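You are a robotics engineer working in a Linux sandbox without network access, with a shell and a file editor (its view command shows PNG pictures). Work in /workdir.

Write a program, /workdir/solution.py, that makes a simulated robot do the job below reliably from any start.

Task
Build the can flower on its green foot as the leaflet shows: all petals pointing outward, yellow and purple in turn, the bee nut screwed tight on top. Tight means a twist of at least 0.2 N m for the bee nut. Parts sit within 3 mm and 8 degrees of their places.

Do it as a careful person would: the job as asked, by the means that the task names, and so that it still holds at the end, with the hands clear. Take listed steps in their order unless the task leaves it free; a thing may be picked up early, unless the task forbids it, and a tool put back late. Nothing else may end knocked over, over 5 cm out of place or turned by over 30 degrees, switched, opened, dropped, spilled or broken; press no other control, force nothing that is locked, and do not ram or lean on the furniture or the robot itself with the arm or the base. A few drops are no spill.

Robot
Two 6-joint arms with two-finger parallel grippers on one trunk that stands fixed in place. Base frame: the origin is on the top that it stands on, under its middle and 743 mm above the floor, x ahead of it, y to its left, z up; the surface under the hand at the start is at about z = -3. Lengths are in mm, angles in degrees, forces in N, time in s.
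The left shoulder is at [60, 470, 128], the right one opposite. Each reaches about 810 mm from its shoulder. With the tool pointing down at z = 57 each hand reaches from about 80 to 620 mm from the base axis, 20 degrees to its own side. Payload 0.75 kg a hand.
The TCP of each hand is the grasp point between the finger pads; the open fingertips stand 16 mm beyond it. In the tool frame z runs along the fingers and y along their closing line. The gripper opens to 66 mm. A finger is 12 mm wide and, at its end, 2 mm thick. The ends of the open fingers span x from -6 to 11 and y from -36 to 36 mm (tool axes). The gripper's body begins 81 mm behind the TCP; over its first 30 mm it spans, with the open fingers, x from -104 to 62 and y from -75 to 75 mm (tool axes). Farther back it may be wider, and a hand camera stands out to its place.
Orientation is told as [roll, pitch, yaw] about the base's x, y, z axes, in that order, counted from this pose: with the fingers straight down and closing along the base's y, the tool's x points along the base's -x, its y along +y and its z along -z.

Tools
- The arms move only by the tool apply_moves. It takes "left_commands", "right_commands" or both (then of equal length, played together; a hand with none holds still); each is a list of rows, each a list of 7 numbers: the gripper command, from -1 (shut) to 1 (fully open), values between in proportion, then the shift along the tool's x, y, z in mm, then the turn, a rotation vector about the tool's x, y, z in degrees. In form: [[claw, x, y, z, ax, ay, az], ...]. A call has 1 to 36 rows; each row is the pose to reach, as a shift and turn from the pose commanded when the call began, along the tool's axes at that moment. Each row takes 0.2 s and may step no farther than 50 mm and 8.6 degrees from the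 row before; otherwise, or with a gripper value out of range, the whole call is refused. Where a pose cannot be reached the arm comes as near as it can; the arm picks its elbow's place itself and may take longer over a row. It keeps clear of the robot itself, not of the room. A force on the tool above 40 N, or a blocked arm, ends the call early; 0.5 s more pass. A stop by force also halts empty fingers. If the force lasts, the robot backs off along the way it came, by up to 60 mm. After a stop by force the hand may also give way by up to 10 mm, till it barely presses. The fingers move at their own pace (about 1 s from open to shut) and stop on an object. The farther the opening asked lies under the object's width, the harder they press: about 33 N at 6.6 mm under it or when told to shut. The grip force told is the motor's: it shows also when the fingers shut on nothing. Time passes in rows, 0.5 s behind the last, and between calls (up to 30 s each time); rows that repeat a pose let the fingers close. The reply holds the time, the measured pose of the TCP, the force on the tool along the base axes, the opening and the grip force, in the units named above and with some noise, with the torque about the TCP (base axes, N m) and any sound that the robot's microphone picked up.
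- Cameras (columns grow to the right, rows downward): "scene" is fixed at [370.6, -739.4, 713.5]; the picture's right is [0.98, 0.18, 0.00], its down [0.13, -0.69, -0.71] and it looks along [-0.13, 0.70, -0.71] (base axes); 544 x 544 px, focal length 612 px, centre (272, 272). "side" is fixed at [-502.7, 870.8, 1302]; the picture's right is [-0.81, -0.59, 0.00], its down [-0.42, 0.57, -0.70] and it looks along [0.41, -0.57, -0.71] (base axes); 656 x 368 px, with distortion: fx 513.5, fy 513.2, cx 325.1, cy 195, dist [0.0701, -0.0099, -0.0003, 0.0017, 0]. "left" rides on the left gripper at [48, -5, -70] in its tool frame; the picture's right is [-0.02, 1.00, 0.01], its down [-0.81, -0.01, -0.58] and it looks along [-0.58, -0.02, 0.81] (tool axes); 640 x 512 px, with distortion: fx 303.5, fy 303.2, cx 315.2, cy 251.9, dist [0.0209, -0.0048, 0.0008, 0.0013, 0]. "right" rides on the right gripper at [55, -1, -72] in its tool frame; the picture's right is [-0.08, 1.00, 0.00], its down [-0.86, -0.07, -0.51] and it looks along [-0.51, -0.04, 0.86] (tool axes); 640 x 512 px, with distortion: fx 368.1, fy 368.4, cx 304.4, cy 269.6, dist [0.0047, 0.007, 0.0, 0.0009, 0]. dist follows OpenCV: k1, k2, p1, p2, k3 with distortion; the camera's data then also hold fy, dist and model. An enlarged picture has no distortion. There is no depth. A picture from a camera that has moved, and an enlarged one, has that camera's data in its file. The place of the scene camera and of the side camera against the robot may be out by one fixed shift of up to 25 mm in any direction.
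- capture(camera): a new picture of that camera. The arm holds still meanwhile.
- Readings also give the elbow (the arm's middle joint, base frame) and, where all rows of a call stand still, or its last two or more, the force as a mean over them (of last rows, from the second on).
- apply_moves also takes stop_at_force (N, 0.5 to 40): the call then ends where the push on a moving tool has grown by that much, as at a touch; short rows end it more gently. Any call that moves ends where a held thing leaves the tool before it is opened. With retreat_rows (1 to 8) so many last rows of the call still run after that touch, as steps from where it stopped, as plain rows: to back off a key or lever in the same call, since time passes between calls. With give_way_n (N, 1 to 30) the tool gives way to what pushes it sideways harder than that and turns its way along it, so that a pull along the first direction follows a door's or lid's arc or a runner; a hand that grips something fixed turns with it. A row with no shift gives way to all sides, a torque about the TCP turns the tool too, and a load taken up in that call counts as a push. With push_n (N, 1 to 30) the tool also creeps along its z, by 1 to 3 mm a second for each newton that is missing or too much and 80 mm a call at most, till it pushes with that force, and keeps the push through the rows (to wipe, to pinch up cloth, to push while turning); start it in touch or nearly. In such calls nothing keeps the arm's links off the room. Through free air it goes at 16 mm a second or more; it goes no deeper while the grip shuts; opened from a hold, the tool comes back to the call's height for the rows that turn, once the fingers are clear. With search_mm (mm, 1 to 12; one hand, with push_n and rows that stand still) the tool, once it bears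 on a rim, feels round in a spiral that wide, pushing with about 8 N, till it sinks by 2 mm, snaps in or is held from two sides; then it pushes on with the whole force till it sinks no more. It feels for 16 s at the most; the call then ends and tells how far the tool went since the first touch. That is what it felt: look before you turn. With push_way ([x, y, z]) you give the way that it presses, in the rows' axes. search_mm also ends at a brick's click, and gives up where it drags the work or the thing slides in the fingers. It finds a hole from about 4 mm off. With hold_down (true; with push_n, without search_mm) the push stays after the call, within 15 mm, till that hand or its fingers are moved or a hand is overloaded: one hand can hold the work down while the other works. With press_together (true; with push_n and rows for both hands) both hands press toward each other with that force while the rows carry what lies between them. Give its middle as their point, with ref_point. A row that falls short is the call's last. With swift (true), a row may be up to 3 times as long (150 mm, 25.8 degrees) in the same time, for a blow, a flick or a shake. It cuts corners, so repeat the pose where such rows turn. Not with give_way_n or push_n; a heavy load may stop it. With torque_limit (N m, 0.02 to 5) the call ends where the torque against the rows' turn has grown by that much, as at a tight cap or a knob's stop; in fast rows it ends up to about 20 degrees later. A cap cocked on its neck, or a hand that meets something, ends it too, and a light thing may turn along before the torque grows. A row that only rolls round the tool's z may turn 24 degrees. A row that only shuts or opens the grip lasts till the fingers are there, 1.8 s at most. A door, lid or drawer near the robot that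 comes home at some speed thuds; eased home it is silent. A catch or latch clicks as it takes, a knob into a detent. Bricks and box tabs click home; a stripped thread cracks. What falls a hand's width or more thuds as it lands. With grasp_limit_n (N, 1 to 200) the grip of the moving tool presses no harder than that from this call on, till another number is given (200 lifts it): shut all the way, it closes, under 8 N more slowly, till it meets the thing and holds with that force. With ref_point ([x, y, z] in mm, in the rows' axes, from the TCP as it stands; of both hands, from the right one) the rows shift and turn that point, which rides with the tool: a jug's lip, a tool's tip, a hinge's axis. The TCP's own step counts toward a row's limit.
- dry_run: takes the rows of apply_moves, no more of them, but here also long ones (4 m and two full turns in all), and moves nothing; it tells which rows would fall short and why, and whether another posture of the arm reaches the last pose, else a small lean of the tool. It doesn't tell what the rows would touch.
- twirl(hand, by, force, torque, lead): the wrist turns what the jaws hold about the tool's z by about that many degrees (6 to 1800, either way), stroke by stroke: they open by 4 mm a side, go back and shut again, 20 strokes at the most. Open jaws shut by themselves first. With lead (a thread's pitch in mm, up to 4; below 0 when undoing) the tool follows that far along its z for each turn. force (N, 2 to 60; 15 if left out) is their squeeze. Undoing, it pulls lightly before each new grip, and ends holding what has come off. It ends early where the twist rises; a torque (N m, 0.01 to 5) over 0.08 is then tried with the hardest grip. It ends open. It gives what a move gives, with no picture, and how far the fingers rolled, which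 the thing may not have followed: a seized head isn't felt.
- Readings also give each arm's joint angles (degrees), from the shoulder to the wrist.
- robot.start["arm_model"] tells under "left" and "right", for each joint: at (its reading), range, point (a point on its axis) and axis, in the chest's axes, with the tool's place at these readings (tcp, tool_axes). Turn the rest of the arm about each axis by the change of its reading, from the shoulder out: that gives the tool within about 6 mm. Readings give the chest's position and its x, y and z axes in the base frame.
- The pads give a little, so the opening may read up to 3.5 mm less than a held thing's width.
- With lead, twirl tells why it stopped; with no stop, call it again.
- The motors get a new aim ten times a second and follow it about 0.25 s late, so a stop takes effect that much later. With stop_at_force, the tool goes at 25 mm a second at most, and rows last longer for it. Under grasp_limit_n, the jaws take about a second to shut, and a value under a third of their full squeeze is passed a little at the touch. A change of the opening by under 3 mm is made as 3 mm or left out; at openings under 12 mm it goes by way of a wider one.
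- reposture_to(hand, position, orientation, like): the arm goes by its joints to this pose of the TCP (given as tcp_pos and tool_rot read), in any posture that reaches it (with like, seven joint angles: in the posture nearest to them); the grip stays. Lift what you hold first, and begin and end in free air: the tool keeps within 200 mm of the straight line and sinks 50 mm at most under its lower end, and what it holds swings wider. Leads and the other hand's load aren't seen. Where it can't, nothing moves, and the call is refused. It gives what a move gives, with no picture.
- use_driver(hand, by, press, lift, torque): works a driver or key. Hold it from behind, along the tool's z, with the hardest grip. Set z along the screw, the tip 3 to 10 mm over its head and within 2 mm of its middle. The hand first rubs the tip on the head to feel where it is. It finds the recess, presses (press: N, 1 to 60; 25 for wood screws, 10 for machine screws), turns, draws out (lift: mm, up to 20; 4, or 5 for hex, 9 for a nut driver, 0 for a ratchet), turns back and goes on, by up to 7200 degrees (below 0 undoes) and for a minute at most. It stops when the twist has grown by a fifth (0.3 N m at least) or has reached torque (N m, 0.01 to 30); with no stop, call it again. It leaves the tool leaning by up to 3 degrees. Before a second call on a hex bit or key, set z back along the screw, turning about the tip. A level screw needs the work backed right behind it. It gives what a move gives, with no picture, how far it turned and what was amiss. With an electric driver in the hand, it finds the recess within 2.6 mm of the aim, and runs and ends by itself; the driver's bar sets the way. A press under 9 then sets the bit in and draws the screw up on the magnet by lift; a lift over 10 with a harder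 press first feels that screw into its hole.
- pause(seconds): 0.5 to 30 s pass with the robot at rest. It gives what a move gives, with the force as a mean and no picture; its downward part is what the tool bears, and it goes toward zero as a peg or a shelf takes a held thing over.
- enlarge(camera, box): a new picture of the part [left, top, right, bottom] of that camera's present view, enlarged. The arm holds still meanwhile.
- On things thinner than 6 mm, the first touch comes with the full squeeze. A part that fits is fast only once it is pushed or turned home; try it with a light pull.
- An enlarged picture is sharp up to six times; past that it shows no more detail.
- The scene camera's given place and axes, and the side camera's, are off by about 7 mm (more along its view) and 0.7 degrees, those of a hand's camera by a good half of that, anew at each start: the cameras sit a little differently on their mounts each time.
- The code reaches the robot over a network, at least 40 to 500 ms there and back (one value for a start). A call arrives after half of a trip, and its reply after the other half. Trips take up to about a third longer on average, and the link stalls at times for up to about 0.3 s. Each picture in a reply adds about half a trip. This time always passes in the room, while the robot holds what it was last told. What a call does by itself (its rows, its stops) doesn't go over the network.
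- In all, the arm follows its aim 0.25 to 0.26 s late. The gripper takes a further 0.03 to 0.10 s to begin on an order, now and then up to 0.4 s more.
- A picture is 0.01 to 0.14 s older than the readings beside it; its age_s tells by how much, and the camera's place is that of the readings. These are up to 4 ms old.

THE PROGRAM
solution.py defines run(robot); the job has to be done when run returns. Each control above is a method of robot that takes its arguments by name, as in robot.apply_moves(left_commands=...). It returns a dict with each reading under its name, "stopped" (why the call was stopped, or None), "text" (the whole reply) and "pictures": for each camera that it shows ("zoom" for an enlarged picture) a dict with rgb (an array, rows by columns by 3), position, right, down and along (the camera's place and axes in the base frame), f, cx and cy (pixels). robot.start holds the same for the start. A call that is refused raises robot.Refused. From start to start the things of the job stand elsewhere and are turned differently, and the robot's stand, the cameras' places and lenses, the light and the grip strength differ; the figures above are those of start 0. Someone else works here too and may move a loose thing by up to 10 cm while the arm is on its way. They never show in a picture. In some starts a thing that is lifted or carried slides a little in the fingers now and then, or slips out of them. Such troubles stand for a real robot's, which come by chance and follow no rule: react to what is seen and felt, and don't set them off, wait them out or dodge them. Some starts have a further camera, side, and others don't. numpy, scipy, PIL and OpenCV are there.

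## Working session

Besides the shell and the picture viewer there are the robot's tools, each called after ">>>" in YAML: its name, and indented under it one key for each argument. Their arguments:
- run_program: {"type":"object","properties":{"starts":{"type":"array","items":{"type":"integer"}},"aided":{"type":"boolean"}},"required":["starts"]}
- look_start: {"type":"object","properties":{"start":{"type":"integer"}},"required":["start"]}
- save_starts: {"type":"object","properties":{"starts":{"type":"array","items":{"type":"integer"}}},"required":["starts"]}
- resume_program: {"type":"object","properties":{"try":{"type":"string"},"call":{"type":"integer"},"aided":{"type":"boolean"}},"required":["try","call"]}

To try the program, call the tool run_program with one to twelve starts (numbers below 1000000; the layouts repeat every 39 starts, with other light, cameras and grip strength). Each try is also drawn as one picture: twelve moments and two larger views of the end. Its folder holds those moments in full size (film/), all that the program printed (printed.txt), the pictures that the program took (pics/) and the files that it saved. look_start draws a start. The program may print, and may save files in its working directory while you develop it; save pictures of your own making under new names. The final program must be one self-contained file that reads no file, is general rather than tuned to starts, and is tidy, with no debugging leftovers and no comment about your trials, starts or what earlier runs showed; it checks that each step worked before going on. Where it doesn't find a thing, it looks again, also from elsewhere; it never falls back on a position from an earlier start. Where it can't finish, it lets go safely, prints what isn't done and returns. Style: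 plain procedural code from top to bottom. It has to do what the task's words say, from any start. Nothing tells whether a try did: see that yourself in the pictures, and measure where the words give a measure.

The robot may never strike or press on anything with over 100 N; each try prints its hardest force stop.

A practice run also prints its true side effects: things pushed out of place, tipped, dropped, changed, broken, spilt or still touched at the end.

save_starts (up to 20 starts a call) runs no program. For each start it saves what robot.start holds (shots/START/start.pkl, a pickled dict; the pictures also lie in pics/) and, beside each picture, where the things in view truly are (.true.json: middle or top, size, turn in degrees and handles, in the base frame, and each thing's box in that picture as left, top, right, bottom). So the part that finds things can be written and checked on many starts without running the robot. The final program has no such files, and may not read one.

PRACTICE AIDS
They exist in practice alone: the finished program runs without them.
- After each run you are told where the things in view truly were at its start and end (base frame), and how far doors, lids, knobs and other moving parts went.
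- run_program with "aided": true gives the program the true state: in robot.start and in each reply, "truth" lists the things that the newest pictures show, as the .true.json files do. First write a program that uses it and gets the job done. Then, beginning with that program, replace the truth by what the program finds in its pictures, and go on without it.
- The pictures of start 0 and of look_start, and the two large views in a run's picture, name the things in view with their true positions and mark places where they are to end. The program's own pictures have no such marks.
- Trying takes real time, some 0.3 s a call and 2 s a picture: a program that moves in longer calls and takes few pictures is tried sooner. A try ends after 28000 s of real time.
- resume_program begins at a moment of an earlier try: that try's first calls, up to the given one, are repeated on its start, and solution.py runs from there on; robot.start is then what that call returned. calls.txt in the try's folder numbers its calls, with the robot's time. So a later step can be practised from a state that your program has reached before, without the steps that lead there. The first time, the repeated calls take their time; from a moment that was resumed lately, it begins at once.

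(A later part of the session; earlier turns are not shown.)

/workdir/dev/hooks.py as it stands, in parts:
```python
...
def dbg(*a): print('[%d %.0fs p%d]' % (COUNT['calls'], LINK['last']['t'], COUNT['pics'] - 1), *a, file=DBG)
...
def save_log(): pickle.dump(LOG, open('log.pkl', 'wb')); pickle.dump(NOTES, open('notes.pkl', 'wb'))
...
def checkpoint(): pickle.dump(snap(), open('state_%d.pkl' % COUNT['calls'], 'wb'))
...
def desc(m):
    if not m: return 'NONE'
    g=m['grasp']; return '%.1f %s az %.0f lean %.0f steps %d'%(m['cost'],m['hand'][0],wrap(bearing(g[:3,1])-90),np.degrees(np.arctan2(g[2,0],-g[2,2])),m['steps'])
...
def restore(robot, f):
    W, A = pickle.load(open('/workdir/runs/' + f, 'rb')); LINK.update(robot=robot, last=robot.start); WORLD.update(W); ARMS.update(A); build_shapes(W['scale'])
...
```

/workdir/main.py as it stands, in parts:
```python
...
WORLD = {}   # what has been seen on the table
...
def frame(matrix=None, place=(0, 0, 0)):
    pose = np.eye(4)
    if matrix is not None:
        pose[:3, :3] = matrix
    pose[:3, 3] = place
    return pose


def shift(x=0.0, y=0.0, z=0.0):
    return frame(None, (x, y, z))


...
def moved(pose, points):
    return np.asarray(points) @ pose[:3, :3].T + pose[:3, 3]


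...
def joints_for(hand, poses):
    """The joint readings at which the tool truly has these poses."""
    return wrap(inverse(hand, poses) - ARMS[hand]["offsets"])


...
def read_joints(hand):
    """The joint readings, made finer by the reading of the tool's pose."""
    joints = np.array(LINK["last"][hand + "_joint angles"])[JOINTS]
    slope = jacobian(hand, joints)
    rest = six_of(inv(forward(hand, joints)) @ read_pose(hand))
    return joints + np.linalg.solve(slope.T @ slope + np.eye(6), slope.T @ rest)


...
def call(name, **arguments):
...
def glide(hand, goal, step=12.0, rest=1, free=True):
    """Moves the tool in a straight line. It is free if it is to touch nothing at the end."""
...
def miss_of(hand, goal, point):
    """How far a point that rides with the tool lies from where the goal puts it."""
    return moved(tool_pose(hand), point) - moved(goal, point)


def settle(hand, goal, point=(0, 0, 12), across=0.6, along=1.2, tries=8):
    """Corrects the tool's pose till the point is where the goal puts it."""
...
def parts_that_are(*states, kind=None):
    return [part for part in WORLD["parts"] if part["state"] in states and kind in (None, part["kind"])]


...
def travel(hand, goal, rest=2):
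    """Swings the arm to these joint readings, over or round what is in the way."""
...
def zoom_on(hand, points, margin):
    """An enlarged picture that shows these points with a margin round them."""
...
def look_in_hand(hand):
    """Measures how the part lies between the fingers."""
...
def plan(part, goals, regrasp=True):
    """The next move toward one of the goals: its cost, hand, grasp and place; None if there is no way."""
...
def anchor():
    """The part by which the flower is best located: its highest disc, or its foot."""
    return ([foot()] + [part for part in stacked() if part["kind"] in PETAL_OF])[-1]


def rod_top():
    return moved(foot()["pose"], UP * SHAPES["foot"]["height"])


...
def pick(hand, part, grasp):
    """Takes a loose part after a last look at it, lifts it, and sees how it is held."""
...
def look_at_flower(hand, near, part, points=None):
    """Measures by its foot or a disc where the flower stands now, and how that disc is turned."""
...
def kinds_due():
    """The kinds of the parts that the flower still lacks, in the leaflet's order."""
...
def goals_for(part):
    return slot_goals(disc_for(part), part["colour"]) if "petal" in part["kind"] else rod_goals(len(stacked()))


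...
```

```bash
cd /workdir && cat src/70_planning.py src/80_handling.py src/90_job.py
```

```text
# ---------------------------------------------------------------- choosing grasps, and places to take a new grasp

# For each kind: the width at which it is gripped, and the height of the fingertips on it.
GRIPS = {"bead": (18, 14), "leaves": (15.9, 4.5), "large disc": (20, 14.5), "spacer": (20, 5.5), "dome": (28, 3.6),
         "small disc": (20, 14.5), "bee": (26, 4.5), "large petal": (11.8, 3.5), "small petal": (11.8, 3.5)}
# Leans of the tool from a part's axis, each with how far the fingertips' lower corner stays short of that axis.
LEANS = ((0, 5.1), (8, 4.6), (16, 3.8), (25, 3.0), (35, 2.2), (45, 1.5), (42, 3.3), (54, 1.9), (65, 0.4), (78, -1.7))
PLAY = 8.0
REGRASP_COST = 7.0


def grip_width(kind):
    return GRIPS[kind][0] * WORLD["scale"]


def grasp_of(azimuth, lean, short):
    """The tool's pose in a part's frame, with the fingertips' lower corners beside its origin."""
    side = -1 if lean < 0 else 1
    corner = FINGERTIP - [side * finger_section(0)[0], 0, 0]
    return turn("z", azimuth) @ shift(side * short) @ turn("y", 180 + lean) @ shift(*-corner)


def knob_height(kind, grasp):
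    """How low the fingertips can take a petal's knob and still be clear of its blade and of the disc."""
    rim = [[x * half, side * (gap / 2 + setback), -back] for back in (0, 3, 7, 12, 20) for side in (-1, 1)
           for half, setback, thickness in [finger_section(back)] for x in np.linspace(-1, 1, 7)
           for gap in (grip_width(kind), grip_width(kind) + PLAY + 2 * thickness)]
    x, y, z = moved(grasp, FINGERTIP + rim).T
    return max(3.3, (1.4 + 0.25 * x - z)[(x > 0) & (np.abs(y) < 1.5 + 0.5 * x)].max(initial=0))


def grasps_for(kind):
    """The grasps of a kind of part, and how awkward each is."""
    grasps, scale = [], WORLD["scale"]
    for azimuth, (lean, short) in itertools.product(range(0, 360, 15), [*LEANS, *np.multiply(LEANS[1:], [-1, 1])]):
        grasp, cost = grasp_of(azimuth, lean, 1.5 if kind == "bee" else short), (lean / 32) ** 2
        if "petal" in kind:
            height = knob_height(kind, grasp)
            contact = height + max(short, 0) * np.tan(np.radians(abs(lean)))
            if contact < 8.2 * scale:
                grasps.append((shift(z=height) @ grasp, cost + 0.35 * (contact - 3.3) ** 2))
            if azimuth % 180 == 90 and abs(lean) < 60:
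                grasps.append((turn("x", 180) @ shift(z=1.6) @ grasp_of(azimuth, lean, min(short, 90 / max(abs(lean), 1) - 1)), 2.0))
        elif abs(lean) < 60 and (kind != "leaves" or abs(wrap(azimuth, 180)) <= 30):
            grasps.append((shift(z=GRIPS[kind][1] * scale) @ grasp, cost))
            if kind in ("dome", "leaves") and abs(lean) > 30:
                grasps.append((shift(z=7) @ turn("x", 180) @ grasp, 2.0))
    return np.array([grasp for grasp, _ in grasps]), np.array([cost for _, cost in grasps])


def tool_ways(place, grasps):
    """The tool poses that are passed on the way to and from a place, for each grasp."""
    tools = place["pose"] @ grasps
    ways = [shift(z=rise) @ tools for rise in place["rises"]]
    return ways + [ways[0] @ shift(z=-25)]


def reach_costs(place, grasps):
    """For each hand and grasp, how hard it is to reach a place; endless where it cannot be done."""
    costs = np.full((len(HANDS), len(grasps)), np.inf)
    steep = np.flatnonzero((place["pose"] @ grasps)[:, 2, 2] < -0.15)
    for row, hand in zip(costs, HANDS if len(steep) else ()):
        joints = np.array([joints_for(hand, tools) for tools in tool_ways(place, grasps[steep])])
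        room = np.where(np.ptp(joints, axis=0).max(1) < 70, joint_room(joints).min(0), 0)
        row[steep] = np.where(room > 3, place["cost"] + np.maximum(16 - room, 0) / 8, np.inf)
    return costs


def add_crowding(costs, place, grasps, gap, tree):
    """Raises the costs of the grasps at a place by how close to things they bring the arm."""
    for row, hand in zip(costs, HANDS):
        room = np.where(np.isfinite(row), 2.0, 0.0)
        for tools in tool_ways(place, grasps):
            if (room > 0.6).any():
                room[room > 0.6] = np.minimum(room[room > 0.6], ease(hand, tools[room > 0.6], gap, tree))
        row += np.where(room > 0.6, 4 * np.maximum(1.6 - room, 0) ** 2, np.inf)


def free_spots(part, tree):
    """Some roomy spots on the table, apart from each other and not far from the part and the foot."""
    cells = GRID[::4, ::4].reshape(-1, 2)
    cells = cells[(cells[:, 0] > 90) & (cells[:, 0] < 480) & (np.abs(cells[:, 1]) < 600)]
    room = cKDTree(tree.data[:, :2], balanced_tree=False).query(cells)[0] - SHAPES[part["kind"]]["radius"]
    detour = norm(cells - part["pose"][:2, 3], axis=1) + norm(cells - foot()["pose"][:2, 3], axis=1)
    spots = []
    for i in np.argsort(detour / 25 - np.minimum(room, 35)):
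        if room[i] > 8 and len(spots) < 7 and all(norm(cells[i] - spot) > 100 for spot in spots):
            spots.append(cells[i])
    return spots


def table_places(part, tree):
    """The poses in which a part may be put down for a new grasp."""
    shape = SHAPES[part["kind"]]
    rests = [rest for name, rest in shape["rests"].items()
             if name != "on its tab" and rest[2, 2] > part["pose"][2, 2] - 0.6]
    places = []
    for spot, rest, yaw in itertools.product(free_spots(part, tree), rests, range(0, 360, 30)):
        pose = turn("z", yaw) @ rest
        pose = shift(*spot - moved(pose, shape["middle"])[:2], WORLD["table"]) @ pose
        places.append(dict(pose=pose, rises=(0.7, 20.0), cost=0.0))
        if part["pose"][2, 2] < -0.5 and abs(rest[2, 2]) < 0.5:
            places.append(dict(pose=pose, rises=(6.5, 20.0), cost=1.0))
    return places


def cheapest_chain(start, goals, stops, own):
    """The cheapest way from the start to a goal, by way of three stops at most.

    Gives its cost, the first grasp, and the places after the start, the goals being numbered before the stops.
    """
    values, choices = [goals.min(0)], [goals.argmin(0)]
    onward = []
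    for _ in range(3 if len(stops) else 0):
        leaving = stops + own + values[-1]
        arriving = stops + leaving.min(1, keepdims=True) + REGRASP_COST
        onward.append(leaving.argmin(1))
        values.append(arriving.min(0))
        choices.append(arriving.argmin(0))
    totals = start + np.array(values)
    level, first = np.unravel_index(totals.argmin(), totals.shape)
    chain, grasp = [], first
    for step in range(level, 0, -1):
        chain.append(len(goals) + choices[step][grasp])
        grasp = onward[step - 1][choices[step][grasp]]
    return totals.min(), first, chain + [choices[0][grasp]]


def start_costs(part, grasps, own, added=()):
    """For each hand and grasp, how hard it is to have the part so now. The last grasp is the present one."""
    if part["state"] == "held":
        costs = np.full((len(HANDS), len(grasps)), np.inf)
        costs[[ARMS[hand]["load"] is part for hand in HANDS], -1] = 0
        return costs
    place = dict(pose=part["pose"], rises=(max(0.3 - lowest_point(part), 0), 16.0), cost=0.0)
    costs = reach_costs(place, grasps) + own
    add_crowding(costs, place, grasps, grip_width(part["kind"]) + PLAY, obstacles(part, added))
    return costs + failure_costs(part, place, grasps)


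def failure_costs(part, place, grasps):
    """Makes tool poses dearer that are like those with which something went wrong."""
    costs, tools = np.zeros((len(HANDS), len(grasps))), place["pose"] @ grasps
    for hand, failed in part["failed"]:
        alike = np.einsum("kij,ij->k", tools[:, :3, :3], failed[:3, :3]) > 2.75
        costs[HANDS.index(hand)] += 2.5 * alike * (norm(tools[:, :3, 3] - failed[:3, 3], axis=1) < 16)
    return costs


def plan(part, goals, regrasp=True):
    """The next move toward one of the goals: its cost, hand, grasp and place; None if there is no way."""
    grasps, own = grasps_for(part["kind"])
    grasps, own = np.concatenate([grasps, [part.get("grasp", grasps[0])]]), np.r_[own, np.inf]
    tree, gap = obstacles(part), grip_width(part["kind"]) + PLAY
    start = start_costs(part, grasps, own).ravel()
    places, costs, checked, total = [], [], set(), np.inf
    for more in (lambda: goals, lambda: table_places(part, tree))[:1 + regrasp]:
        if total > start.min() + REGRASP_COST + 1 or not places:
            places += more()
            costs += [reach_costs(place, grasps) + failure_costs(part, place, grasps) for place in places[len(costs):]]
        while goals:
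            table = np.reshape(costs, (len(costs), -1))
            total, first, chain = cheapest_chain(start, table[:len(goals)], table[len(goals):], np.tile(own, 2))
            if total == np.inf or checked.issuperset(chain):
                break
            for i in set(chain) - checked:
                add_crowding(costs[i], places[i], grasps, gap, tree)
                checked.add(i)
    if total == np.inf:
        return None
    return dict(cost=total, hand=HANDS[first // len(grasps)], grasp=grasps[first % len(grasps)],
                place=places[chain[0]], steps=len(chain))


# ---------------------------------------------------------------- the flower, as it stands and as it is to be

SEAT_HEIGHT, PLATE_HEIGHT = 18.4, 10.0
SLOT_RADIUS = {"large disc": 34.0, "small disc": 28.0}
LONGEST_SLIDE = 36.0


def foot():
    return parts_that_are("built", kind="foot")[0]


def disc_for(petal):
    return next(part for part in parts_that_are("built") if PETAL_OF.get(part["kind"]) == petal["kind"])


def stacked():
    """The parts on the rod, from the lowest up."""
    return sorted((part for part in parts_that_are("built") if part["kind"] in STACK), key=lambda part: part["pose"][2, 3])


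def anchor():
    """The part by which the flower is best located: its highest disc, or its foot."""
    return ([foot()] + [part for part in stacked() if part["kind"] in PETAL_OF])[-1]


def rod_top():
    return moved(foot()["pose"], UP * SHAPES["foot"]["height"])


def seat_height(level):
    return SEAT_HEIGHT * WORLD["scale"] + sum(SHAPES[kind]["height"] for kind in STACK[:level])


def rod_goals(level):
    """The poses in which a part may sit on the rod: petals over the leaves, small petals between the large."""
    kind, seat = STACK[level], foot()["pose"][:3, 3] + UP * seat_height(level)
    guide, offset = {"large disc": ("leaves", 0), "small disc": ("large disc", 30)}.get(kind, ("none", 0))
    yaws = np.arange(0, 360, 15)
    for part in parts_that_are("built", kind=guide):
        yaws = bearing(part["pose"][:3, 0]) + offset + np.arange(0, 360, 60)
    top = rod_top()[2] - seat[2]
    rises = np.linspace(np.clip(top - 90, 0, LONGEST_SLIDE) + 10 * (kind == "leaves"), top + 8, 3)
    return [dict(pose=shift(*seat) @ turn("z", yaw), rises=rises, cost=0.0, level=level) for yaw in yaws]


def slot_pose(disc, number):
    return disc["pose"] @ turn("z", 60 * number) @ shift(*WORLD["scale"] * np.r_[SLOT_RADIUS[disc["kind"]], 0, PLATE_HEIGHT])


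def slot_goals(disc, colour):
    """The empty slots of a disc that may take a petal of this colour: large petals take turns."""
    petals = parts_that_are("built", kind=PETAL_OF[disc["kind"]])
    numbers = set(range(6)) - {petal["slot"] for petal in petals}
    if petals and disc["kind"] == "large disc":
        numbers = {number for number in numbers if (number - petals[0]["slot"]) % 2 == (colour != petals[0]["colour"])}
    return [dict(pose=slot_pose(disc, number), rises=(0.0, 18.0), cost=0.0, slot=number) for number in sorted(numbers)]


def flower_to_come(level):
    """Points on all that may stand out from the rod once it is filled up to this level."""
    clouds = []
    for below, kind in enumerate(STACK[:level]):
        pose = shift(*foot()["pose"][:3, 3] + UP * seat_height(below))
        clouds += [part_cloud(dict(kind=kind, pose=pose @ turn("z", yaw))) for yaw in range(0, 180 if kind == "leaves" else 1, 20)]
        if kind in PETAL_OF:
            clouds += [part_cloud(dict(kind=PETAL_OF[kind], pose=slot_pose(dict(kind=kind, pose=pose), number / 3)))
                       for number in range(18)]
    return clouds


# ---------------------------------------------------------------- taking parts, and putting them in their places

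def lose(part):
    part["state"] = "lost"
    raise Setback(f"the {part['kind']} is not where it was")


def pick(hand, part, grasp):
    """Takes a loose part after a last look at it, lifts it, and sees how it is held."""
    kind, planned, width = part["kind"], dict(part), grip_width(part["kind"])
    ARMS[hand]["gap"] = max(LOOKING_GAP, width + 2 * PLAY)
    if not go_and_look(hand, part["pose"] @ grasp, part):
        lose(part)
    if not same_part(part, planned, 5):
        raise Setback(f"the {kind} has shifted")
    goal = part["pose"] @ grasp
    ARMS[hand]["gap"] = width + PLAY
    travel(hand, joints_for(hand, goal @ shift(z=-30)), rest=0)
    hover = goal @ shift(z=-(22 if kind == "bee" else 12))
    glide(hand, hover, step=8)
    settle(hand, hover, FINGERTIP, across=0.8, along=2.5)
    glide(hand, goal, step=5)
    settle(hand, goal, FINGERTIP, across=1.0, along=0.9, tries=5)
    part["grasp"] = inv(part["pose"]) @ tool_pose(hand)
    part["grasp"] = part["grasp"] @ shift(y=moved(inv(part["grasp"]), UP * moved(grasp, FINGERTIP))[1])
    set_gap(hand, 0)
    part["state"], ARMS[hand]["load"] = "held", part
    glide(hand, shift(z=20) @ tool_pose(hand), step=6)
    if finger_gap(hand) < 3 or not look_in_hand(hand):
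        raise Setback(f"the {kind} is not held well")


def let_go(hand, part, state):
    """Opens the fingers a little and draws them back from a part."""
    tool = tool_pose(hand)
    part.update(state=state, pose=tool @ inv(part.pop("grasp")))
    ARMS[hand]["load"] = None
    set_gap(hand, grip_width(part["kind"]) + PLAY)
    glide(hand, tool @ shift(z=-25), step=7, rest=0, free=False)
    return tool


def put_down(hand, part, place):
    """Sets a part on the table for a new grasp, and sees how it comes to lie."""
    goal = shift(z=place["rises"][0]) @ place["pose"] @ part["grasp"]
    travel(hand, joints_for(hand, shift(z=19) @ goal))
    look_in_hand(hand)
    goal = shift(z=place["rises"][0]) @ place["pose"] @ part["grasp"]
    glide(hand, shift(z=5) @ goal, step=6)
    glide(hand, goal, step=3, free=False)
    if miss_of(hand, goal, FINGERTIP)[2] > 1:
        glide(hand, shift(z=-miss_of(hand, goal, FINGERTIP)[2]) @ goal, step=3, free=False)
    let_go(hand, part, "loose")


def set_aside(hand, tree):
    """Lays what the hand holds on a free spot, if need be just as it hangs in the fingers."""
    part = ARMS[hand]["load"]
    places = table_places(part, tree)
    for spot, yaw in itertools.product(free_spots(part, tree), range(0, 360, 60)):
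        pose = turn("z", yaw) @ turn("y", 180) @ inv(part["grasp"])
        lowest = min(moved(pose, SHAPES[part["kind"]]["hull"])[:, 2].min(), -FINGERTIP[2] - 2)
        places.append(dict(pose=shift(*spot, WORLD["table"] - lowest) @ pose, rises=(1.0, 20.0), cost=20.0))
    move = plan(part, places, regrasp=False)
    if not move:
        raise Setback(f"there is no place for the {part['kind']}")
    put_down(hand, part, move["place"])


def follow_anchor(part, before):
    """Lets the rest of the flower follow a part of it that was thought to have another pose."""
    for rider in parts_that_are("built"):
        if rider["kind"] == PETAL_OF.get(part["kind"]):
            rider["pose"] = part["pose"] @ inv(before) @ rider["pose"]
        elif rider is not part:
            rider["pose"] = shift(*(part["pose"] - before)[:3, 3]) @ rider["pose"]


def find_flower(hand):
    """Looks for the flower round the place where it stood."""
    part = anchor()
    kind, known = part["kind"], part["pose"]
    rest = shift(z=-WORLD["table"]) @ known
    for joints in overviews(hand, known[:3, 3]):
        travel(hand, joints)
        wide = take_picture(hand)
        for patch in patches(~grown(~grown(colour_mask(wide, part["colour"]), 6), 6), 1000)[:3]:
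            place = on_level(wide, outline_of(patch), rest[2, 3] + 10).mean(0)
            guess = likely_poses(wide, kind, patch, place, turned_rests(kind, [rest]), 1)[0]
            part["pose"] = guess = twisted_like(kind, guess, known)
            follow_anchor(part, known)
            found = look_at(hand, part)
            part["pose"] = part["pose"] if found else known
            follow_anchor(part, guess)
            if found:
                return True
    return False


def look_at_flower(hand, near, part, points=None):
    """Measures by its foot or a disc where the flower stands now, and how that disc is turned."""
    before = part["pose"]
    if not go_and_look(hand, near, part, points):
        raise Setback("the flower has been moved" if find_flower(hand) else "the flower is not seen")
    follow_anchor(part, before)
    if norm((part["pose"] - before)[:3, 3]) > 8:
        raise Setback("the flower has been moved")


def enter(hand, part, pose, lead, depth):
    """Brings a point of the held part to just over where a pose puts it, and lowers it. Tells if it went in."""
    above = shift(z=4) @ pose
    travel(hand, joints_for(hand, shift(z=8) @ above @ part["grasp"]), rest=1)
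    if not look_in_hand(hand):
        raise Setback(f"the {part['kind']} is not seen in the hand")
    point = moved(inv(part["grasp"]), lead)
    glide(hand, above @ part["grasp"], step=5)
    settle(hand, above @ part["grasp"], point, across=0.45, along=1.8)
    goal = shift(z=-depth) @ pose @ part["grasp"]
    glide(hand, goal, step=3, free=False)
    if miss_of(hand, goal, point)[2] > depth - 3.5:
        glide(hand, shift(z=-2.5) @ goal, step=3, free=False)
    if miss_of(hand, goal, point)[2] > depth - 3.5:
        glide(hand, shift(z=8) @ above @ part["grasp"], step=5)
        raise Setback(f"the {part['kind']} did not go in")


def thread(hand, part, place):
    """Slides a part down the rod, as far as the hand can follow it."""
    over_rod = shift(z=place["rises"][-1] - 10) @ place["pose"] @ part["grasp"]
    base = anchor()
    look_at_flower(hand, over_rod, base)
    seat = frame(place["pose"][:3, :3], foot()["pose"][:3, 3] + UP * seat_height(place["level"]))
    enter(hand, part, shift(z=rod_top()[2] - seat[2, 3]) @ seat, np.zeros(3), 7.0)
    tree, rise = obstacles(), 0.0
    while rise < place["rises"][0] and ease(hand, [shift(z=rise) @ seat @ part["grasp"]], finger_gap(hand) + PLAY, tree)[0] < 0.5:
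        rise += 2
    glide(hand, shift(z=rise) @ seat @ part["grasp"], step=7, free=False)
    near = let_go(hand, part, "built")
    part["pose"] = seat
    if not sits_right(hand, part, near, 5.0):
        part.update(state="lost", pose=seat)
        look_at_flower(hand, over_rod, base)
        part["state"] = "built"


def plant(hand, petal, place):
    """Pushes a petal's tab into a slot of its disc."""
    disc = disc_for(petal)
    rim = moved(disc["pose"], circle(SLOT_RADIUS[disc["kind"]] + 6, PLATE_HEIGHT + 1, 18))
    look_at_flower(hand, place["pose"] @ petal["grasp"], disc, np.vstack([rim, moved(place["pose"], circle(6, 1, 10))]))
    seat = aligned(slot_pose(disc, place["slot"]), UP + disc["pose"][:3, 2])
    tab = SHAPES[petal["kind"]]["hull"][:, 2].min()
    enter(hand, petal, shift(z=-tab) @ seat, UP * tab, 6.0)
    glide(hand, shift(z=-0.7) @ seat @ petal["grasp"], step=3, free=False)
    near = let_go(hand, petal, "built")
    petal.update(pose=seat, slot=place["slot"])
    if not sits_right(hand, petal, near, 3.0):
        petal["state"] = "lost" if petal["pose"] is seat else "loose"
        raise Setback(f"the {petal['kind']} does not sit in its slot")


def sits_right(hand, part, near, tolerance):
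    """Looks whether a part has the pose that it is thought to have."""
    seat = part["pose"]
    ARMS[hand]["gap"] = LOOKING_GAP
    seen = go_and_look(hand, near, part)
    error = six_of(inv(seat) @ part["pose"])
    return seen and norm(error[:2]) < tolerance + 1 and abs(error[2]) < tolerance - 1 and norm(error[3:5]) < 7


# ---------------------------------------------------------------- the job

ORDER = STACK[:4] + 6 * ["large petal"] + STACK[4:6] + 6 * ["small petal"] + STACK[6:]
PATIENCE = 40


def kinds_due():
    """The kinds of the parts that the flower still lacks, in the leaflet's order."""
    due = list(ORDER)
    for part in parts_that_are("built"):
        if part["kind"] in due:
            due.remove(part["kind"])
    return due


def goals_for(part):
    return slot_goals(disc_for(part), part["colour"]) if "petal" in part["kind"] else rod_goals(len(stacked()))


def in_the_way(part):
    """Whether the flower will spread over this part, or hem it in, before its turn comes."""
    kind, pose = part["kind"], part["pose"]
    if kind == kinds_due()[0] or part["set aside"] > 1 or norm((pose - foot()["pose"])[:2, 3]) > 220:
        return False
    level = max(level + ("petal" in kind) for level, ring in enumerate(STACK) if kind in (ring, PETAL_OF.get(ring)))
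    flower = flower_to_come(level)
    if cKDTree(np.vstack(flower)[:, :2], balanced_tree=False).query(part_cloud(part)[::5, :2])[0].min() < 8:
        return True
    grasps, own = grasps_for(kind)
    return start_costs(part, grasps, own, flower).min() > start_costs(part, grasps, own).min() + 2.5


def free_of_flower(part):
    return obstacles(part, [circle(radius, 0, 90) + foot()["pose"][:3, 3] - 30 * UP for radius in (50, 80, 110)])


def next_move():
    """The part to deal with now, and its next move. Parts in the way go first, then those that lie awkwardly."""
    kind = kinds_due()[0]
    if not parts_that_are("held") and kind in ("leaves", "large disc"):
        for part in filter(in_the_way, parts_that_are("loose")):
            move = plan(part, table_places(part, free_of_flower(part)), regrasp=False)
            if move:
                return part, move
    parts = parts_that_are("held") or sorted(parts_that_are("loose", kind=kind), key=lambda part: (
        len(part["failed"]) // 3, part["pose"][2, 2] > 0.6, norm(part["pose"][:2, 3] - foot()["pose"][:2, 3])))
    for part in parts:
        move = plan(part, goals_for(part))
        if move:
            return part, move
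        part["setbacks"] += 3
    raise Setback(f"there is no way to get a {kind} to its place")


def carry_out(part, move):
    """Makes one move with a part. If that fails, moves like it become dearer."""
    hand, place = move["hand"], move["place"]
    part["failed"].append((hand, (part if part["state"] == "loose" else place)["pose"] @ move["grasp"]))
    part["setbacks"] = part["setbacks"] + 1 if part["state"] == "held" else 0
    if part["state"] == "loose":
        pick(hand, part, move["grasp"])
    elif "slot" in place:
        plant(hand, part, place)
    elif "level" in place:
        thread(hand, part, place)
    else:
        put_down(hand, part, place)
    part["failed"].pop()


def note_slip(hand):
    """Books that a part has left the fingers. Right over its place, it may have dropped into it."""
    part, tool = ARMS[hand]["load"], tool_pose(hand)
    ARMS[hand]["load"], pose = None, tool @ inv(part.pop("grasp"))
    part.update(state="lost", pose=pose)
    set_gap(hand, grip_width(part["kind"]) + PLAY)
    glide(hand, tool @ shift(z=-25), step=7, rest=0, free=False)
    for place in goals_for(part) if part["kind"] == kinds_due()[0] else ():
        if norm((place["pose"] - pose)[:2, 3]) < 6 and angle_between(place["pose"][:3, 0], pose[:3, 0]) < 7.5:
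            part.update(pose=place["pose"], slot=place.get("slot"))
            part["state"] = "built" if sits_right(hand, part, tool, 3.0) else "lost"


def take_step():
    """Does the next thing that is to be done."""
    kind = kinds_due()[0]
    for hand in HANDS:
        part = ARMS[hand]["load"]
        if part and finger_gap(hand) < max(3.0, grip_width(part["kind"]) - 7):
            return note_slip(hand)
        if part and (part["kind"] != kind or part["setbacks"] > 3):
            part["set aside"] += 1
            return set_aside(hand, free_of_flower(part))
    if not parts_that_are("held") and not search(kind) and not parts_that_are("loose", kind=kind):
        raise Setback(f"no {kind} is found")
    return carry_out(*next_move())


def build_flower(until=0):
    fewest, idle = len(ORDER), 0
    while len(kinds_due()) > until and idle < PATIENCE:
        try:
            take_step()
        except Setback as setback:
            print(f"Setback: {setback}.")
        fewest, idle = min(fewest, len(kinds_due())), idle + 1 if len(kinds_due()) >= fewest else 0
```

```bash
cd /workdir && cat dev/hooks.py dev/e7.py dev/e8.py dev/use.sh dev/build.sh dev/lg.sh dev/f1.py dev/f3.py dev/f4.py dev/off.py dev/picks.py dev/mont.py
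```

```text
# ======== development hooks
import pickle, time, os, sys
np.set_printoptions(precision=2, suppress=True, linewidth=200)
LOG = []; COUNT = dict(calls=0, pics=0); T0 = time.time(); DBG = open('dbg.txt', 'w', buffering=1)
def dbg(*a): print('[%d %.0fs p%d]' % (COUNT['calls'], LINK['last']['t'], COUNT['pics'] - 1), *a, file=DBG)
_call = call
def _strip(r):
    d = {a: b for a, b in r.items() if a != 'pictures'}
    if r.get('pictures'): d['pictures'] = {c: {a: b for a, b in p.items() if a != 'rgb'} for c, p in r['pictures'].items()}
    return d
def call(name, **k):
    if not LOG: LOG.append(('start', None, _strip(LINK['robot'].start), {}))
    COUNT['calls'] += 1; r = _call(name, **k); d = _strip(r)
    if r.get('pictures'):
        COUNT['pics'] += 1; d['npic'] = COUNT['pics']; d['q'] = {h: read_joints(h) for h in HANDS}
    if 'truth' in r: LINK['truth'] = r['truth']
    if r.get('stopped'): dbg('STOPPED', name, r['stopped'])
    for line in r.get('text', '').split('\n'):
        if 'sound' in line or 'heard' in line: dbg('SOUND', line)
    LOG.append((name, k, d, {h: ARMS[h]['command'] for h in HANDS}))
    return r
def note(*a): NOTES.append((COUNT['pics'] - 1, pickle.dumps(a)))
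NOTES = []
def save_log(): pickle.dump(LOG, open('log.pkl', 'wb')); pickle.dump(NOTES, open('notes.pkl', 'wb'))
def snap(light=False):
    W = dict(WORLD)
    if light: W.update(fixed=None, parts=[dict(p, sightings=[{'hand': s['hand']} for s in p['sightings']]) for p in W['parts']], sightings=[{k: s[k] for k in ('hand', 'joints')} for s in W['sightings']], clutter=None)
    return W, ARMS
def checkpoint(): pickle.dump(snap(), open('state_%d.pkl' % COUNT['calls'], 'wb'))
_parts_in = parts_in
def parts_in(picture, outline, thorough=False):
    t = time.process_time(); r = _parts_in(picture, outline, thorough); note('parts_in', outline, thorough, r, snap(True))
    if WORLD['surveyed'] and r: dbg('    parts_in', outline.mean(0).round(), round(spread(outline)), [(s['kind'], s['colour'], '%.2f' % s['score']) for s in r], round(time.process_time() - t, 1))
    return r
def desc(m):
    if not m: return 'NONE'
    g=m['grasp']; return '%.1f %s az %.0f lean %.0f steps %d'%(m['cost'],m['hand'][0],wrap(bearing(g[:3,1])-90),np.degrees(np.arctan2(g[2,0],-g[2,2])),m['steps'])
def _wrap(name, after):
    f = globals()[name]
    def g(*a, **k):
        ctx = after(*a, **k); next(ctx)
        try: r = f(*a, **k)
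        except Setback as e:
            try: ctx.send(e)
            except StopIteration: pass
            raise
        try: ctx.send(r)
        except StopIteration: pass
        return r
    globals()[name] = g
FITS = []
def _bf(*a, **k):
    r = yield
    FITS.append(r)
_wrap('best_fit', _bf)
def _fits(): return [('%.2f/%.2f' % (s['score'], s['shown']) if s else None) for s in FITS]
def _idx(part): return [p is part for p in WORLD['parts']].index(True)
def _la(hand, part, *a, **k):
    FITS.clear(); b = part['pose']; before = pickle.dumps(snap(True)); r = yield
    dbg('  look_at', part['kind'], r, _fits(), (part['pose'] - b)[:3, 3].round(1), six_of(inv(b) @ part['pose'])[3:].round(1)); note('look_at', hand, _idx(part), list(FITS), pickle.loads(before))
_wrap('look_at', _la)
def _lh(hand, *a, **k):
    FITS.clear(); part = ARMS[hand]['load']; b = inv(part['grasp']); before = pickle.dumps(snap(True)); r = yield
    n = inv(part['grasp']); dbg('  in_hand', r, _fits(), 'gap', finger_gap(hand), (n - b)[:3, 3].round(1), rot_vector(n[:3, :3] @ b[:3, :3].T).round(1)); note('in_hand', hand, _idx(part), list(FITS), pickle.loads(before))
_wrap('look_in_hand', _lh)
def _co(part, move):
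    if part['state'] == 'loose': checkpoint(); save_log()
    dbg('MOVE', part['kind'], part['colour'], part['state'], part['pose'][:3, 3].round(), 'tilt %.0f' % angle_between(part['pose'][:3, 2], UP), desc(move), move['place'].get('slot', '')); r = yield
    pass
_wrap('carry_out', _co)
def _se(hand, goal, point=(0, 0, 12), *a, **k):
    c = COUNT['calls']; m = miss_of(hand, goal, point); r = yield
    dbg('    settle', r, COUNT['calls'] - c, m.round(1), miss_of(hand, goal, point).round(1))
_wrap('settle', _se)
def _gl(hand, goal, step=12.0, rest=1, free=True, **k):
    r = yield
    if not free and rest: dbg('    push', miss_of(hand, goal, FINGERTIP).round(1), LINK['last'][hand + '_ft_force'])
_wrap('glide', _gl)
def restore(robot, f):
    W, A = pickle.load(open('/workdir/runs/' + f, 'rb')); LINK.update(robot=robot, last=robot.start); WORLD.update(W); ARMS.update(A); build_shapes(W['scale'])
def _ts():
    r = yield
    if isinstance(r, Setback): dbg('STEP-SETBACK', r)
_wrap('take_step', _ts)
for _n in ('search', 'set_aside', 'note_slip', 'find_flower'):
    def _w(*a, _n=_n, **k):
        c = COUNT['calls']; r = yield
        if COUNT['calls'] > c: dbg(_n.upper(), a[0], r, 'calls', COUNT['calls'] - c)
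    _wrap(_n, _w)
_search0 = search
def search(kind):
    if COUNT['pics'] > 520: raise RuntimeError('too many pictures')
    return _search0(kind)
def run(robot):
    global PATIENCE
    PATIENCE=14
    try:
        begin(robot); survey(); parts_that_are('loose',kind='foot')[0]['state']='built'; foot()['pose']=levelled('foot',foot()['pose'])
        dbg(WORLD['calibration'],wanted(),[ARMS[h]['finger_score'] for h in HANDS],round(time.time()-T0),round(time.process_time()))
        build_flower(1); checkpoint()
    finally: save_log(); print(kinds_due(),COUNT,round(time.time()-T0),round(time.process_time()))
def run(robot):
    begin(robot); h='left'; rng=np.random.default_rng(0)
    travel(h,joints_for(h,shift(300,200,160)@turn('y',180)))
    S=lambda P:send(h,P); C=lambda:ARMS[h]['command']; R=lambda:read_joints(h)-inverse(h,C())
    q0=inverse(h,C()); band=np.array([.1,.65,.45,.25,.27,.1])
    def ramp(a,b,n): return [forward(h,a+(b-a)*k/n) for k in range(1,n+1)]
    def go(t,sg): a=t-sg*(2*band+1.5); b=t-sg*1.5; S(ramp(inverse(h,C()),a,2)+ramp(a,b,1)+ramp(b,t,3)); return R()
    E=np.eye(6); out=[]
    for tag,n,d,sg in (('same',20,0*E[0],np.array([1,1,-1,1,1,1])),('roll same',15,0*E[5],E[5]),('roll scan',40,.03*E[5],E[5]),('waist same',12,0*E[0],E[0]),('waist scan',30,.02*E[0],E[0]),('elbow scan',30,.03*E[2],E[2])):
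        Q=np.array([go(q0+i*d,sg) for i in range(n)]); dbg(tag,Q.mean(0),Q.std(0)); out.append(Q)
    np.save('scan.npy',np.vstack(out)); print(LINK['last']['text'])
#!/bin/bash
cd /workdir && dev/build.sh && cat main.py dev/hooks.py dev/$1.py > solution.py && python3 -m py_compile solution.py
#!/bin/bash
cd /workdir && cat src/*.py > main.py && python3 -m py_compile main.py
#!/bin/bash
# usage: lg.sh run from to [grep -v pattern]
awk -v a=$2 -v b=$3 '{n=substr($1,2)+0; if(n>=a&&n<=b)print}' /workdir/runs/$1/dbg.txt | grep -Ev "${4:-XXXX}" | sed -E 's/ [0-9]+s p/ p/; s/-?0\. /0 /g; s/-?0\.\]/0]/g; s/ +/ /g; s/\[ /[/g; s/ \]/]/g; s/large petal/LP/g; s/small petal/SP/g; s/'"'"'//g; s/True/T/' | cut -c1-150
from off import *
for run in sys.argv[1:]:
    N=pickle.load(open(f'/workdir/runs/{run}/notes.pkl','rb')); print(run)
    for i,b in N:
        a=pickle.loads(b)
        if a[0]=='look_at':
            for s in a[3]:
                if s and 'petal' not in s['kind']: print(i,a[1][0],'%-11s'%s['kind'],s['pose'][:3,3].round(1),np.degrees(s['pose'][:2,2]).round(2),s['joints'].round())
from f2 import *
# refit in-hand / look_at pictures from the assumed pose, show whatever the fit gives
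import subprocess
ims=[]
for arg in sys.argv[1:]:
    if 'start' in arg:
        run=arg; L,P=load(run); N=dict(notes(run)); continue
    i=int(arg); p=pic(P[i]); a=N[i]; setstate(a[-1]); part=WORLD['parts'][a[2]]; hand=a[1]
    if a[0]=='in_hand': ARMS[hand]['load']=part; pose=pose_at(hand,p['joints'])@inv(part['grasp'])
    else: pose=part['pose']
    sc=screens_in(p,pose[:3,3],part)
    s=fit_pose(p,part['kind'],pose,sc,2.5,(2.,4.)); s=fit_pose(p,part['kind'],s['pose'],sc,1.2,(2.,4.))
    print(run,i,a[0],'%.2f/%.2f'%(s['score'],s['shown']),'paint %.2f'%paint_share(p,s,part['colour']) if 'local' in s else '',six_of(inv(pose)@s['pose']).round(1))
    cv2.imwrite(f'/tmp/{i}.png',overlay(p,[s])); ims.append(f'/tmp/{i}.png')
n=len(ims); c=min(n,3 if n<10 else 4)
subprocess.run(['python3','mont.py','/workdir/view/a.png',str(c),str(min(640,1440//c))]+ims)
from off import *
run=sys.argv[1]; L,P=load(run); hand=sys.argv[2]
for i in range(int(sys.argv[3]),int(sys.argv[4])+1):
    n,k,d,c=L[i]
    if hand+'_tcp_pos' in d:
        LINK['last']=d
        print(i,n[:5],len(k.get(hand+'_commands',[])),np.array(d[hand+'_tcp_pos']),'cmd-q',(inverse(hand,c[hand] if i+1>=len(L) else L[i+1][3][hand])-read_joints(hand)).round(2),d[hand+'_finger_gap'],d[hand+'_gripper_force'],d[hand+'_ft_force'],read_joints(hand).round(0) if i==int(sys.argv[3]) else '')
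import sys,pickle,glob,time; sys.path.insert(0,'/workdir')
import main as M
from main import *
from mont import mont
np.set_printoptions(precision=2,suppress=True,linewidth=200)
def load(run):
    L=pickle.load(open(f'/workdir/runs/{run}/log.pkl','rb')); k=run.split('start')[1]
    class Rb: start=dict(L[0][2])
    import json
    Rb.start['pictures']={h:dict(json.load(open(f'/workdir/runs/{run}/pics/000_{h}.json')),rgb=np.zeros((512,640,3))) for h in HANDS} if 'pictures' not in L[0][2] else {h:dict(p,rgb=np.zeros((512,640,3))) for h,p in L[0][2]['pictures'].items()}
    set_up_arms(Rb); build_shapes(.965); WORLD.update(table=-4,parts=[],fixed=robot_cloud())
    fs=[f for f in sorted(glob.glob(f'/workdir/runs/{run}/pics/*.png'),key=lambda f:int(f.split('/')[-1].split('_')[0])) if '/000_' not in f]
    out=[]
    for n,k,d,c in L:
        if 'left_tcp_pos' in d: last=d
        if 'npic' in d and len(out)<len(fs):
            p=list(d['pictures'].values())[0]; h=k['camera']
            out.append(dict(size=np.array([640,512]),file=fs[len(out)],hand=h,joints=d['q'].get(h),gap=last.get(h+'_finger_gap'),focal=p['f'],centre=np.array([p['cx'],p['cy']])-.5,truth=d.get('truth'),t=last['t'],tag=p.get('tag'),box=k.get('box')))
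    return L,out
def pic(p): return dict(p,rgb=cv2.GaussianBlur(cv2.imread(p['file'])[:,:,::-1].astype(np.float32),(0,0),.8))
def bgr(p): return np.ascontiguousarray(p['rgb'][:,:,::-1].clip(0,255).astype(np.uint8))
def overlay(p,S,im=None):
    im=bgr(p) if im is None else im
    for side in (-1,1):
        rim=FINGERTIP+[0,side*p['gap']/2,0]+np.array([[-7.5,.56*side,-8],[-5.1,0,0],[5.1,0,0],[8.05,.56*side,-8]])
        cv2.polylines(im,[np.round(16*pixels(p,moved(inv(ARMS[p['hand']]['mount']),rim))).astype(np.int32)],False,(255,255,0),1,cv2.LINE_AA,4)
    for i,s in enumerate(S):
        if 'local' not in s: continue
        E,_=seen_edges(p,s['kind'],camera_of(p)@s['local'],screens_in(p,np.full(3,9999.),ARMS[p['hand']]['load'] if ARMS[p['hand']]['load'] and ARMS[p['hand']]['load']['kind']==s['kind'] else None)); uv,n=drawn_edges(p,s['local'],E); d,f=nearest_edges(p,uv,n,2.5)
        for u,o in zip(uv,f&(abs(d)<1)): cv2.circle(im,tuple(np.round(u*16).astype(int)),26,(0,255,0) if o else (0,0,255),-1,cv2.LINE_AA,4)
        cv2.putText(im,'%s %.2f'%(s['kind'],s['score']),(5,500-36*i),0,1.2,(255,0,0),2)
    return im
import sys,re
for run in sys.argv[1:]:
    L=open(f'/workdir/runs/{run}/dbg.txt').read().split('\n'); print(run)
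    for i,l in enumerate(L):
        if 'MOVE' in l and 'loose' in l and ('petal' in l or 'bee' in l):
            blk=[]
            for m in L[i+1:]:
                if 'MOVE' in m: break
                blk.append(m)
            se=[m for m in blk if 'settle' in m]; ih=[m for m in blk if 'in_hand' in m or 'STOPPED' in m]
            if se: print(re.sub(r' +',' ',' '.join([l.split()[0][1:],l.split()[4][0],l[l.index('tilt'):l.index('steps')],se[-1][se[-1].rindex('['):],(ih[0].split()[2]+ih[0][ih[0].index(']')+11:][:90]) if ih else '']).replace("'",'').replace('[ ','[').replace('True','')))
import cv2, numpy as np, sys
def mont(ims, cols, out=None, labels=None, size=None):
    ims=[cv2.imread(i) if isinstance(i,str) else i.copy() for i in ims]
    if size: ims=[cv2.resize(i,(size,int(i.shape[0]*size/i.shape[1])),interpolation=cv2.INTER_AREA if size<i.shape[1] else cv2.INTER_CUBIC) for i in ims]
    h=max(i.shape[0] for i in ims); w=max(i.shape[1] for i in ims)
    rows=(len(ims)+cols-1)//cols
    M=np.zeros((rows*h,cols*w,3),np.uint8)
    for k,i in enumerate(ims):
        if i.ndim==2: i=cv2.cvtColor(i,cv2.COLOR_GRAY2BGR)
        if labels:
            cv2.putText(i,str(labels[k]),(4,16),0,0.5,(0,0,0),3); cv2.putText(i,str(labels[k]),(4,16),0,0.5,(0,255,255),1)
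        M[k//cols*h:k//cols*h+i.shape[0],k%cols*w:k%cols*w+i.shape[1]]=i
    if out: cv2.imwrite(out,M)
    return M
if __name__=='__main__':
    out=sys.argv[1]; cols=int(sys.argv[2]); size=int(sys.argv[3]); f=sys.argv[4:]
    mont(f,cols,out,[x.split('/')[-1] for x in f],size or None)
```

View /workdir/start0/pics/000_scene.png

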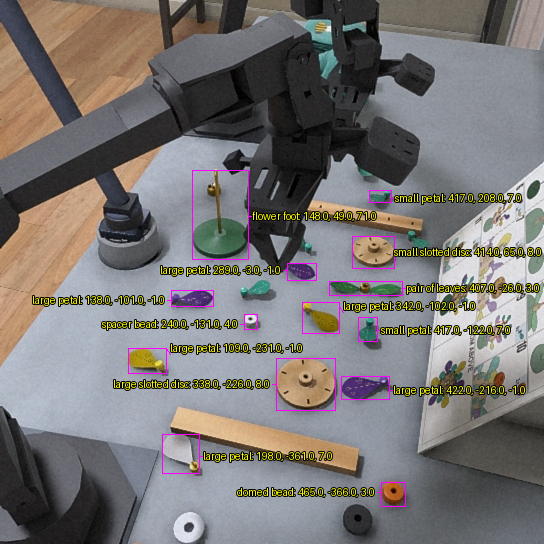

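```bash
cd /workdir && ls runs/017_start22 | head -80 | tr '\n' ' '; tail -5 runs/017_start22/calls.txt; tail -12 runs/017_start22/dbg.txt; ls runs/017_start22/film
```

```text
calls.txt dbg.txt film film.png log.pkl notes.pkl pics printed.txt solution.py state_174.pkl state_206.pkl state_222.pkl state_243.pkl state_271.pkl state_305.pkl state_336.pkl state_396.pkl state_412.pkl state_414.pkl state_429.pkl state_463.pkl state_496.pkl state_532.pkl state_563.pkl state_605.pkl state_659.pkl state_692.pkl state_721.pkl state_750.pkl state_775.pkl state_798.pkl state_829.pkl state_854.pkl state_877.pkl state_926.pkl 922 1071.7 s apply_moves
923 1072.8 s apply_moves
924 1074.3 s apply_moves
925 1075.8 s apply_moves
926 1076.0 s enlarge
[904 1050s p279]     settle False 8 [ 1.5  0.3 -4. ] [ 1.1 -1.7  1.6]
[905 1052s p279]     push [1.5 0.4 6.5] [-3.2, -5.1, 4.0]
[906 1054s p279]     push [2.1 1.5 9.2] [7.9, 13.0, 10.3]
[907 1055s p279] STEP-SETBACK the dome did not go in
[907 1055s p279] MOVE dome orange held [454. -86.  -0.] tilt 0 0.8 r az 0 lean -25 steps 1 
[909 1057s p280]   look_at small disc True ['0.84/0.50'] [0.3 0.6 0.3] [-0.  -0.2  1. ]
[911 1059s p281]   in_hand True ['0.87/0.86'] gap 25.5 [ 0.1  0.2 -0.2] [-0.2  1.1  0.1]
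[919 1067s p281]     settle True 7 [ 0.8  0.2 -1.2] [-0.1  0.2  1.6]
[920 1069s p281]     push [-0.6 -0.2  6.6] [12.5, 17.6, 7.9]
[921 1070s p281]     push [-2.7  1.3 -1.6] [-3.0, -3.5, 1.6]
[922 1072s p281]     push [-2.5  1.4  1.7] [12.0, 20.1, 3.6]
[926 1076s p282]   look_at dome True ['0.79/0.82'] [-2.5  1.6 -1.4] [-0. -0.  0.]
00_0s.png
01_35s.png
02_83s.png
03_125s.png
04_174s.png
05_245s.png
06_374s.png
07_519s.png
08_642s.png
09_749s.png
10_924s.png
11_1076s.png
```

View /workdir/runs/017_start22/film.png

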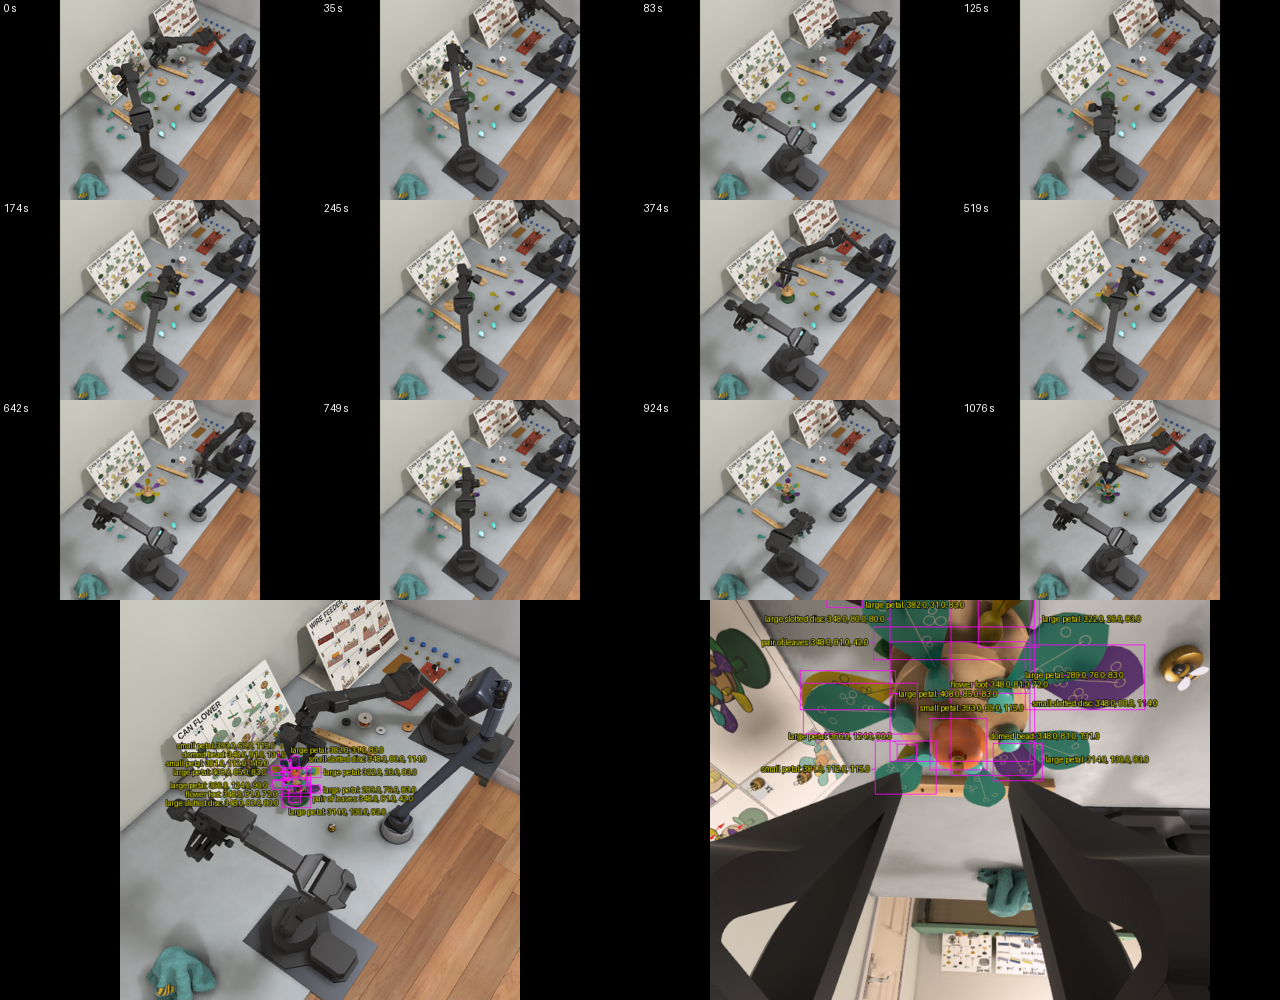

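```bash
cd /workdir && ls runs/012_start1/pics | head -60 | tr '\n' ' '; ls view | head -50; cat dev/f2.py
```

```text
000_left.json 000_left.png 000_right.json 000_right.png 000_scene.json 000_scene.png 000_side.json 000_side.png 005_zoom.json 005_zoom.png 007_zoom.json 007_zoom.png 010_zoom.json 010_zoom.png 012_zoom.json 012_zoom.png 014_zoom.json 014_zoom.png 017_zoom.json 017_zoom.png 019_zoom.json 019_zoom.png 023_zoom.json 023_zoom.png 025_zoom.json 025_zoom.png 028_zoom.json 028_zoom.png 031_zoom.json 031_zoom.png 034_zoom.json 034_zoom.png 036_zoom.json 036_zoom.png 038_zoom.json 038_zoom.png 042_zoom.json 042_zoom.png 044_zoom.json 044_zoom.png 047_zoom.json 047_zoom.png 050_zoom.json 050_zoom.png 051_zoom.json 051_zoom.png 052_zoom.json 052_zoom.png 055_zoom.json 055_zoom.png 056_zoom.json 056_zoom.png 057_zoom.json 057_zoom.png 059_zoom.json 059_zoom.png 060_zoom.json 060_zoom.png 061_zoom.json 061_zoom.png a.png
b.png
scenes0.png
scenes1.png
scenes2.png
scenes3.png
scenes4.png
from off import *
def notes(run):
    for i,b in pickle.load(open(f'/workdir/runs/{run}/notes.pkl','rb')): yield i,pickle.loads(b)
def setstate(s):
    W,A=s; f=WORLD.get('fixed'); WORLD.update(W); WORLD['fixed']=f; [ARMS[h].update(A[h]) for h in HANDS]
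    if abs(SHAPES['foot']['height']/152.6-W['scale'])>1e-6: build_shapes(W['scale'])
if __name__=='__main__':
    # usage: run picnumbers...
    run=sys.argv[1]; L,P=load(run); want=[int(a) for a in sys.argv[2:]]; ims=[]; N={}
    for i,a in notes(run): N[i]=a
    for i in want:
        p=pic(P[i]); a=N.get(i)
        if a: setstate(a[-1]); im=overlay(p,[s for s in a[3] if s][-1:] if a[0]!='parts_in' else a[3])
        else: im=bgr(p)
        cv2.putText(im,str(i),(5,35),0,1.2,(0,0,255),2); cv2.imwrite(f'/tmp/f2_{len(ims)}.png',im); ims.append(f'/tmp/f2_{len(ims)}.png')
    import subprocess; n=len(ims); c=min(n,3 if n<10 else 4)
    subprocess.run(['python3','mont.py','/workdir/view/a.png',str(c),str(min(640,1500//c))]+ims)
```

```bash
cd /workdir && cat > dev/e9.py <<'EOF'
def run(robot):
    try:
        restore(robot,'017_start22/state_926.pkl')
        for p in WORLD['parts']: p.setdefault('set aside',0)
        bee=parts_that_are('loose',kind='bee')[0]
        move=plan(bee,goals_for(bee)); dbg(desc(move)); hand=move['hand']
        pick(hand,bee,move['grasp'])
        move=plan(bee,goals_for(bee)); dbg(desc(move)); place=move['place']
        over_rod = shift(z=place["rises"][-1] - 10) @ place["pose"] @ bee["grasp"]
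        look_at_flower(hand, over_rod, anchor())
        pose=frame(place['pose'][:3,:3],rod_top()); above=shift(z=4)@pose
        travel(hand, joints_for(hand, shift(z=8) @ above @ bee["grasp"]), rest=1)
        look_in_hand(hand)
        point = moved(inv(bee["grasp"]), np.zeros(3))
        glide(hand, above @ bee["grasp"], step=5)
        settle(hand, above @ bee["grasp"], point, across=0.45, along=1.8)
        zoom_on(hand,rod_top()[None],30)
        checkpoint()
        for d in (2,4,6):
            glide(hand, shift(z=-d)@pose@bee['grasp'], step=3, free=False); dbg(d,miss_of(hand,pose@bee['grasp'],point)); zoom_on(hand,rod_top()[None],30)
        checkpoint()
        for i in range(3):
            r=call('twirl',hand=hand,by=360,force=15,torque=0.3,lead=1); dbg(r['text']); dbg(miss_of(hand,pose@bee['grasp'],point),read_joints(hand)); zoom_on(hand,rod_top()[None],30)
    finally: save_log(); print(kinds_due(),COUNT,round(time.time()-T0),round(time.process_time()))
EOF
dev/use.sh e9
```

```text
(no output)
```

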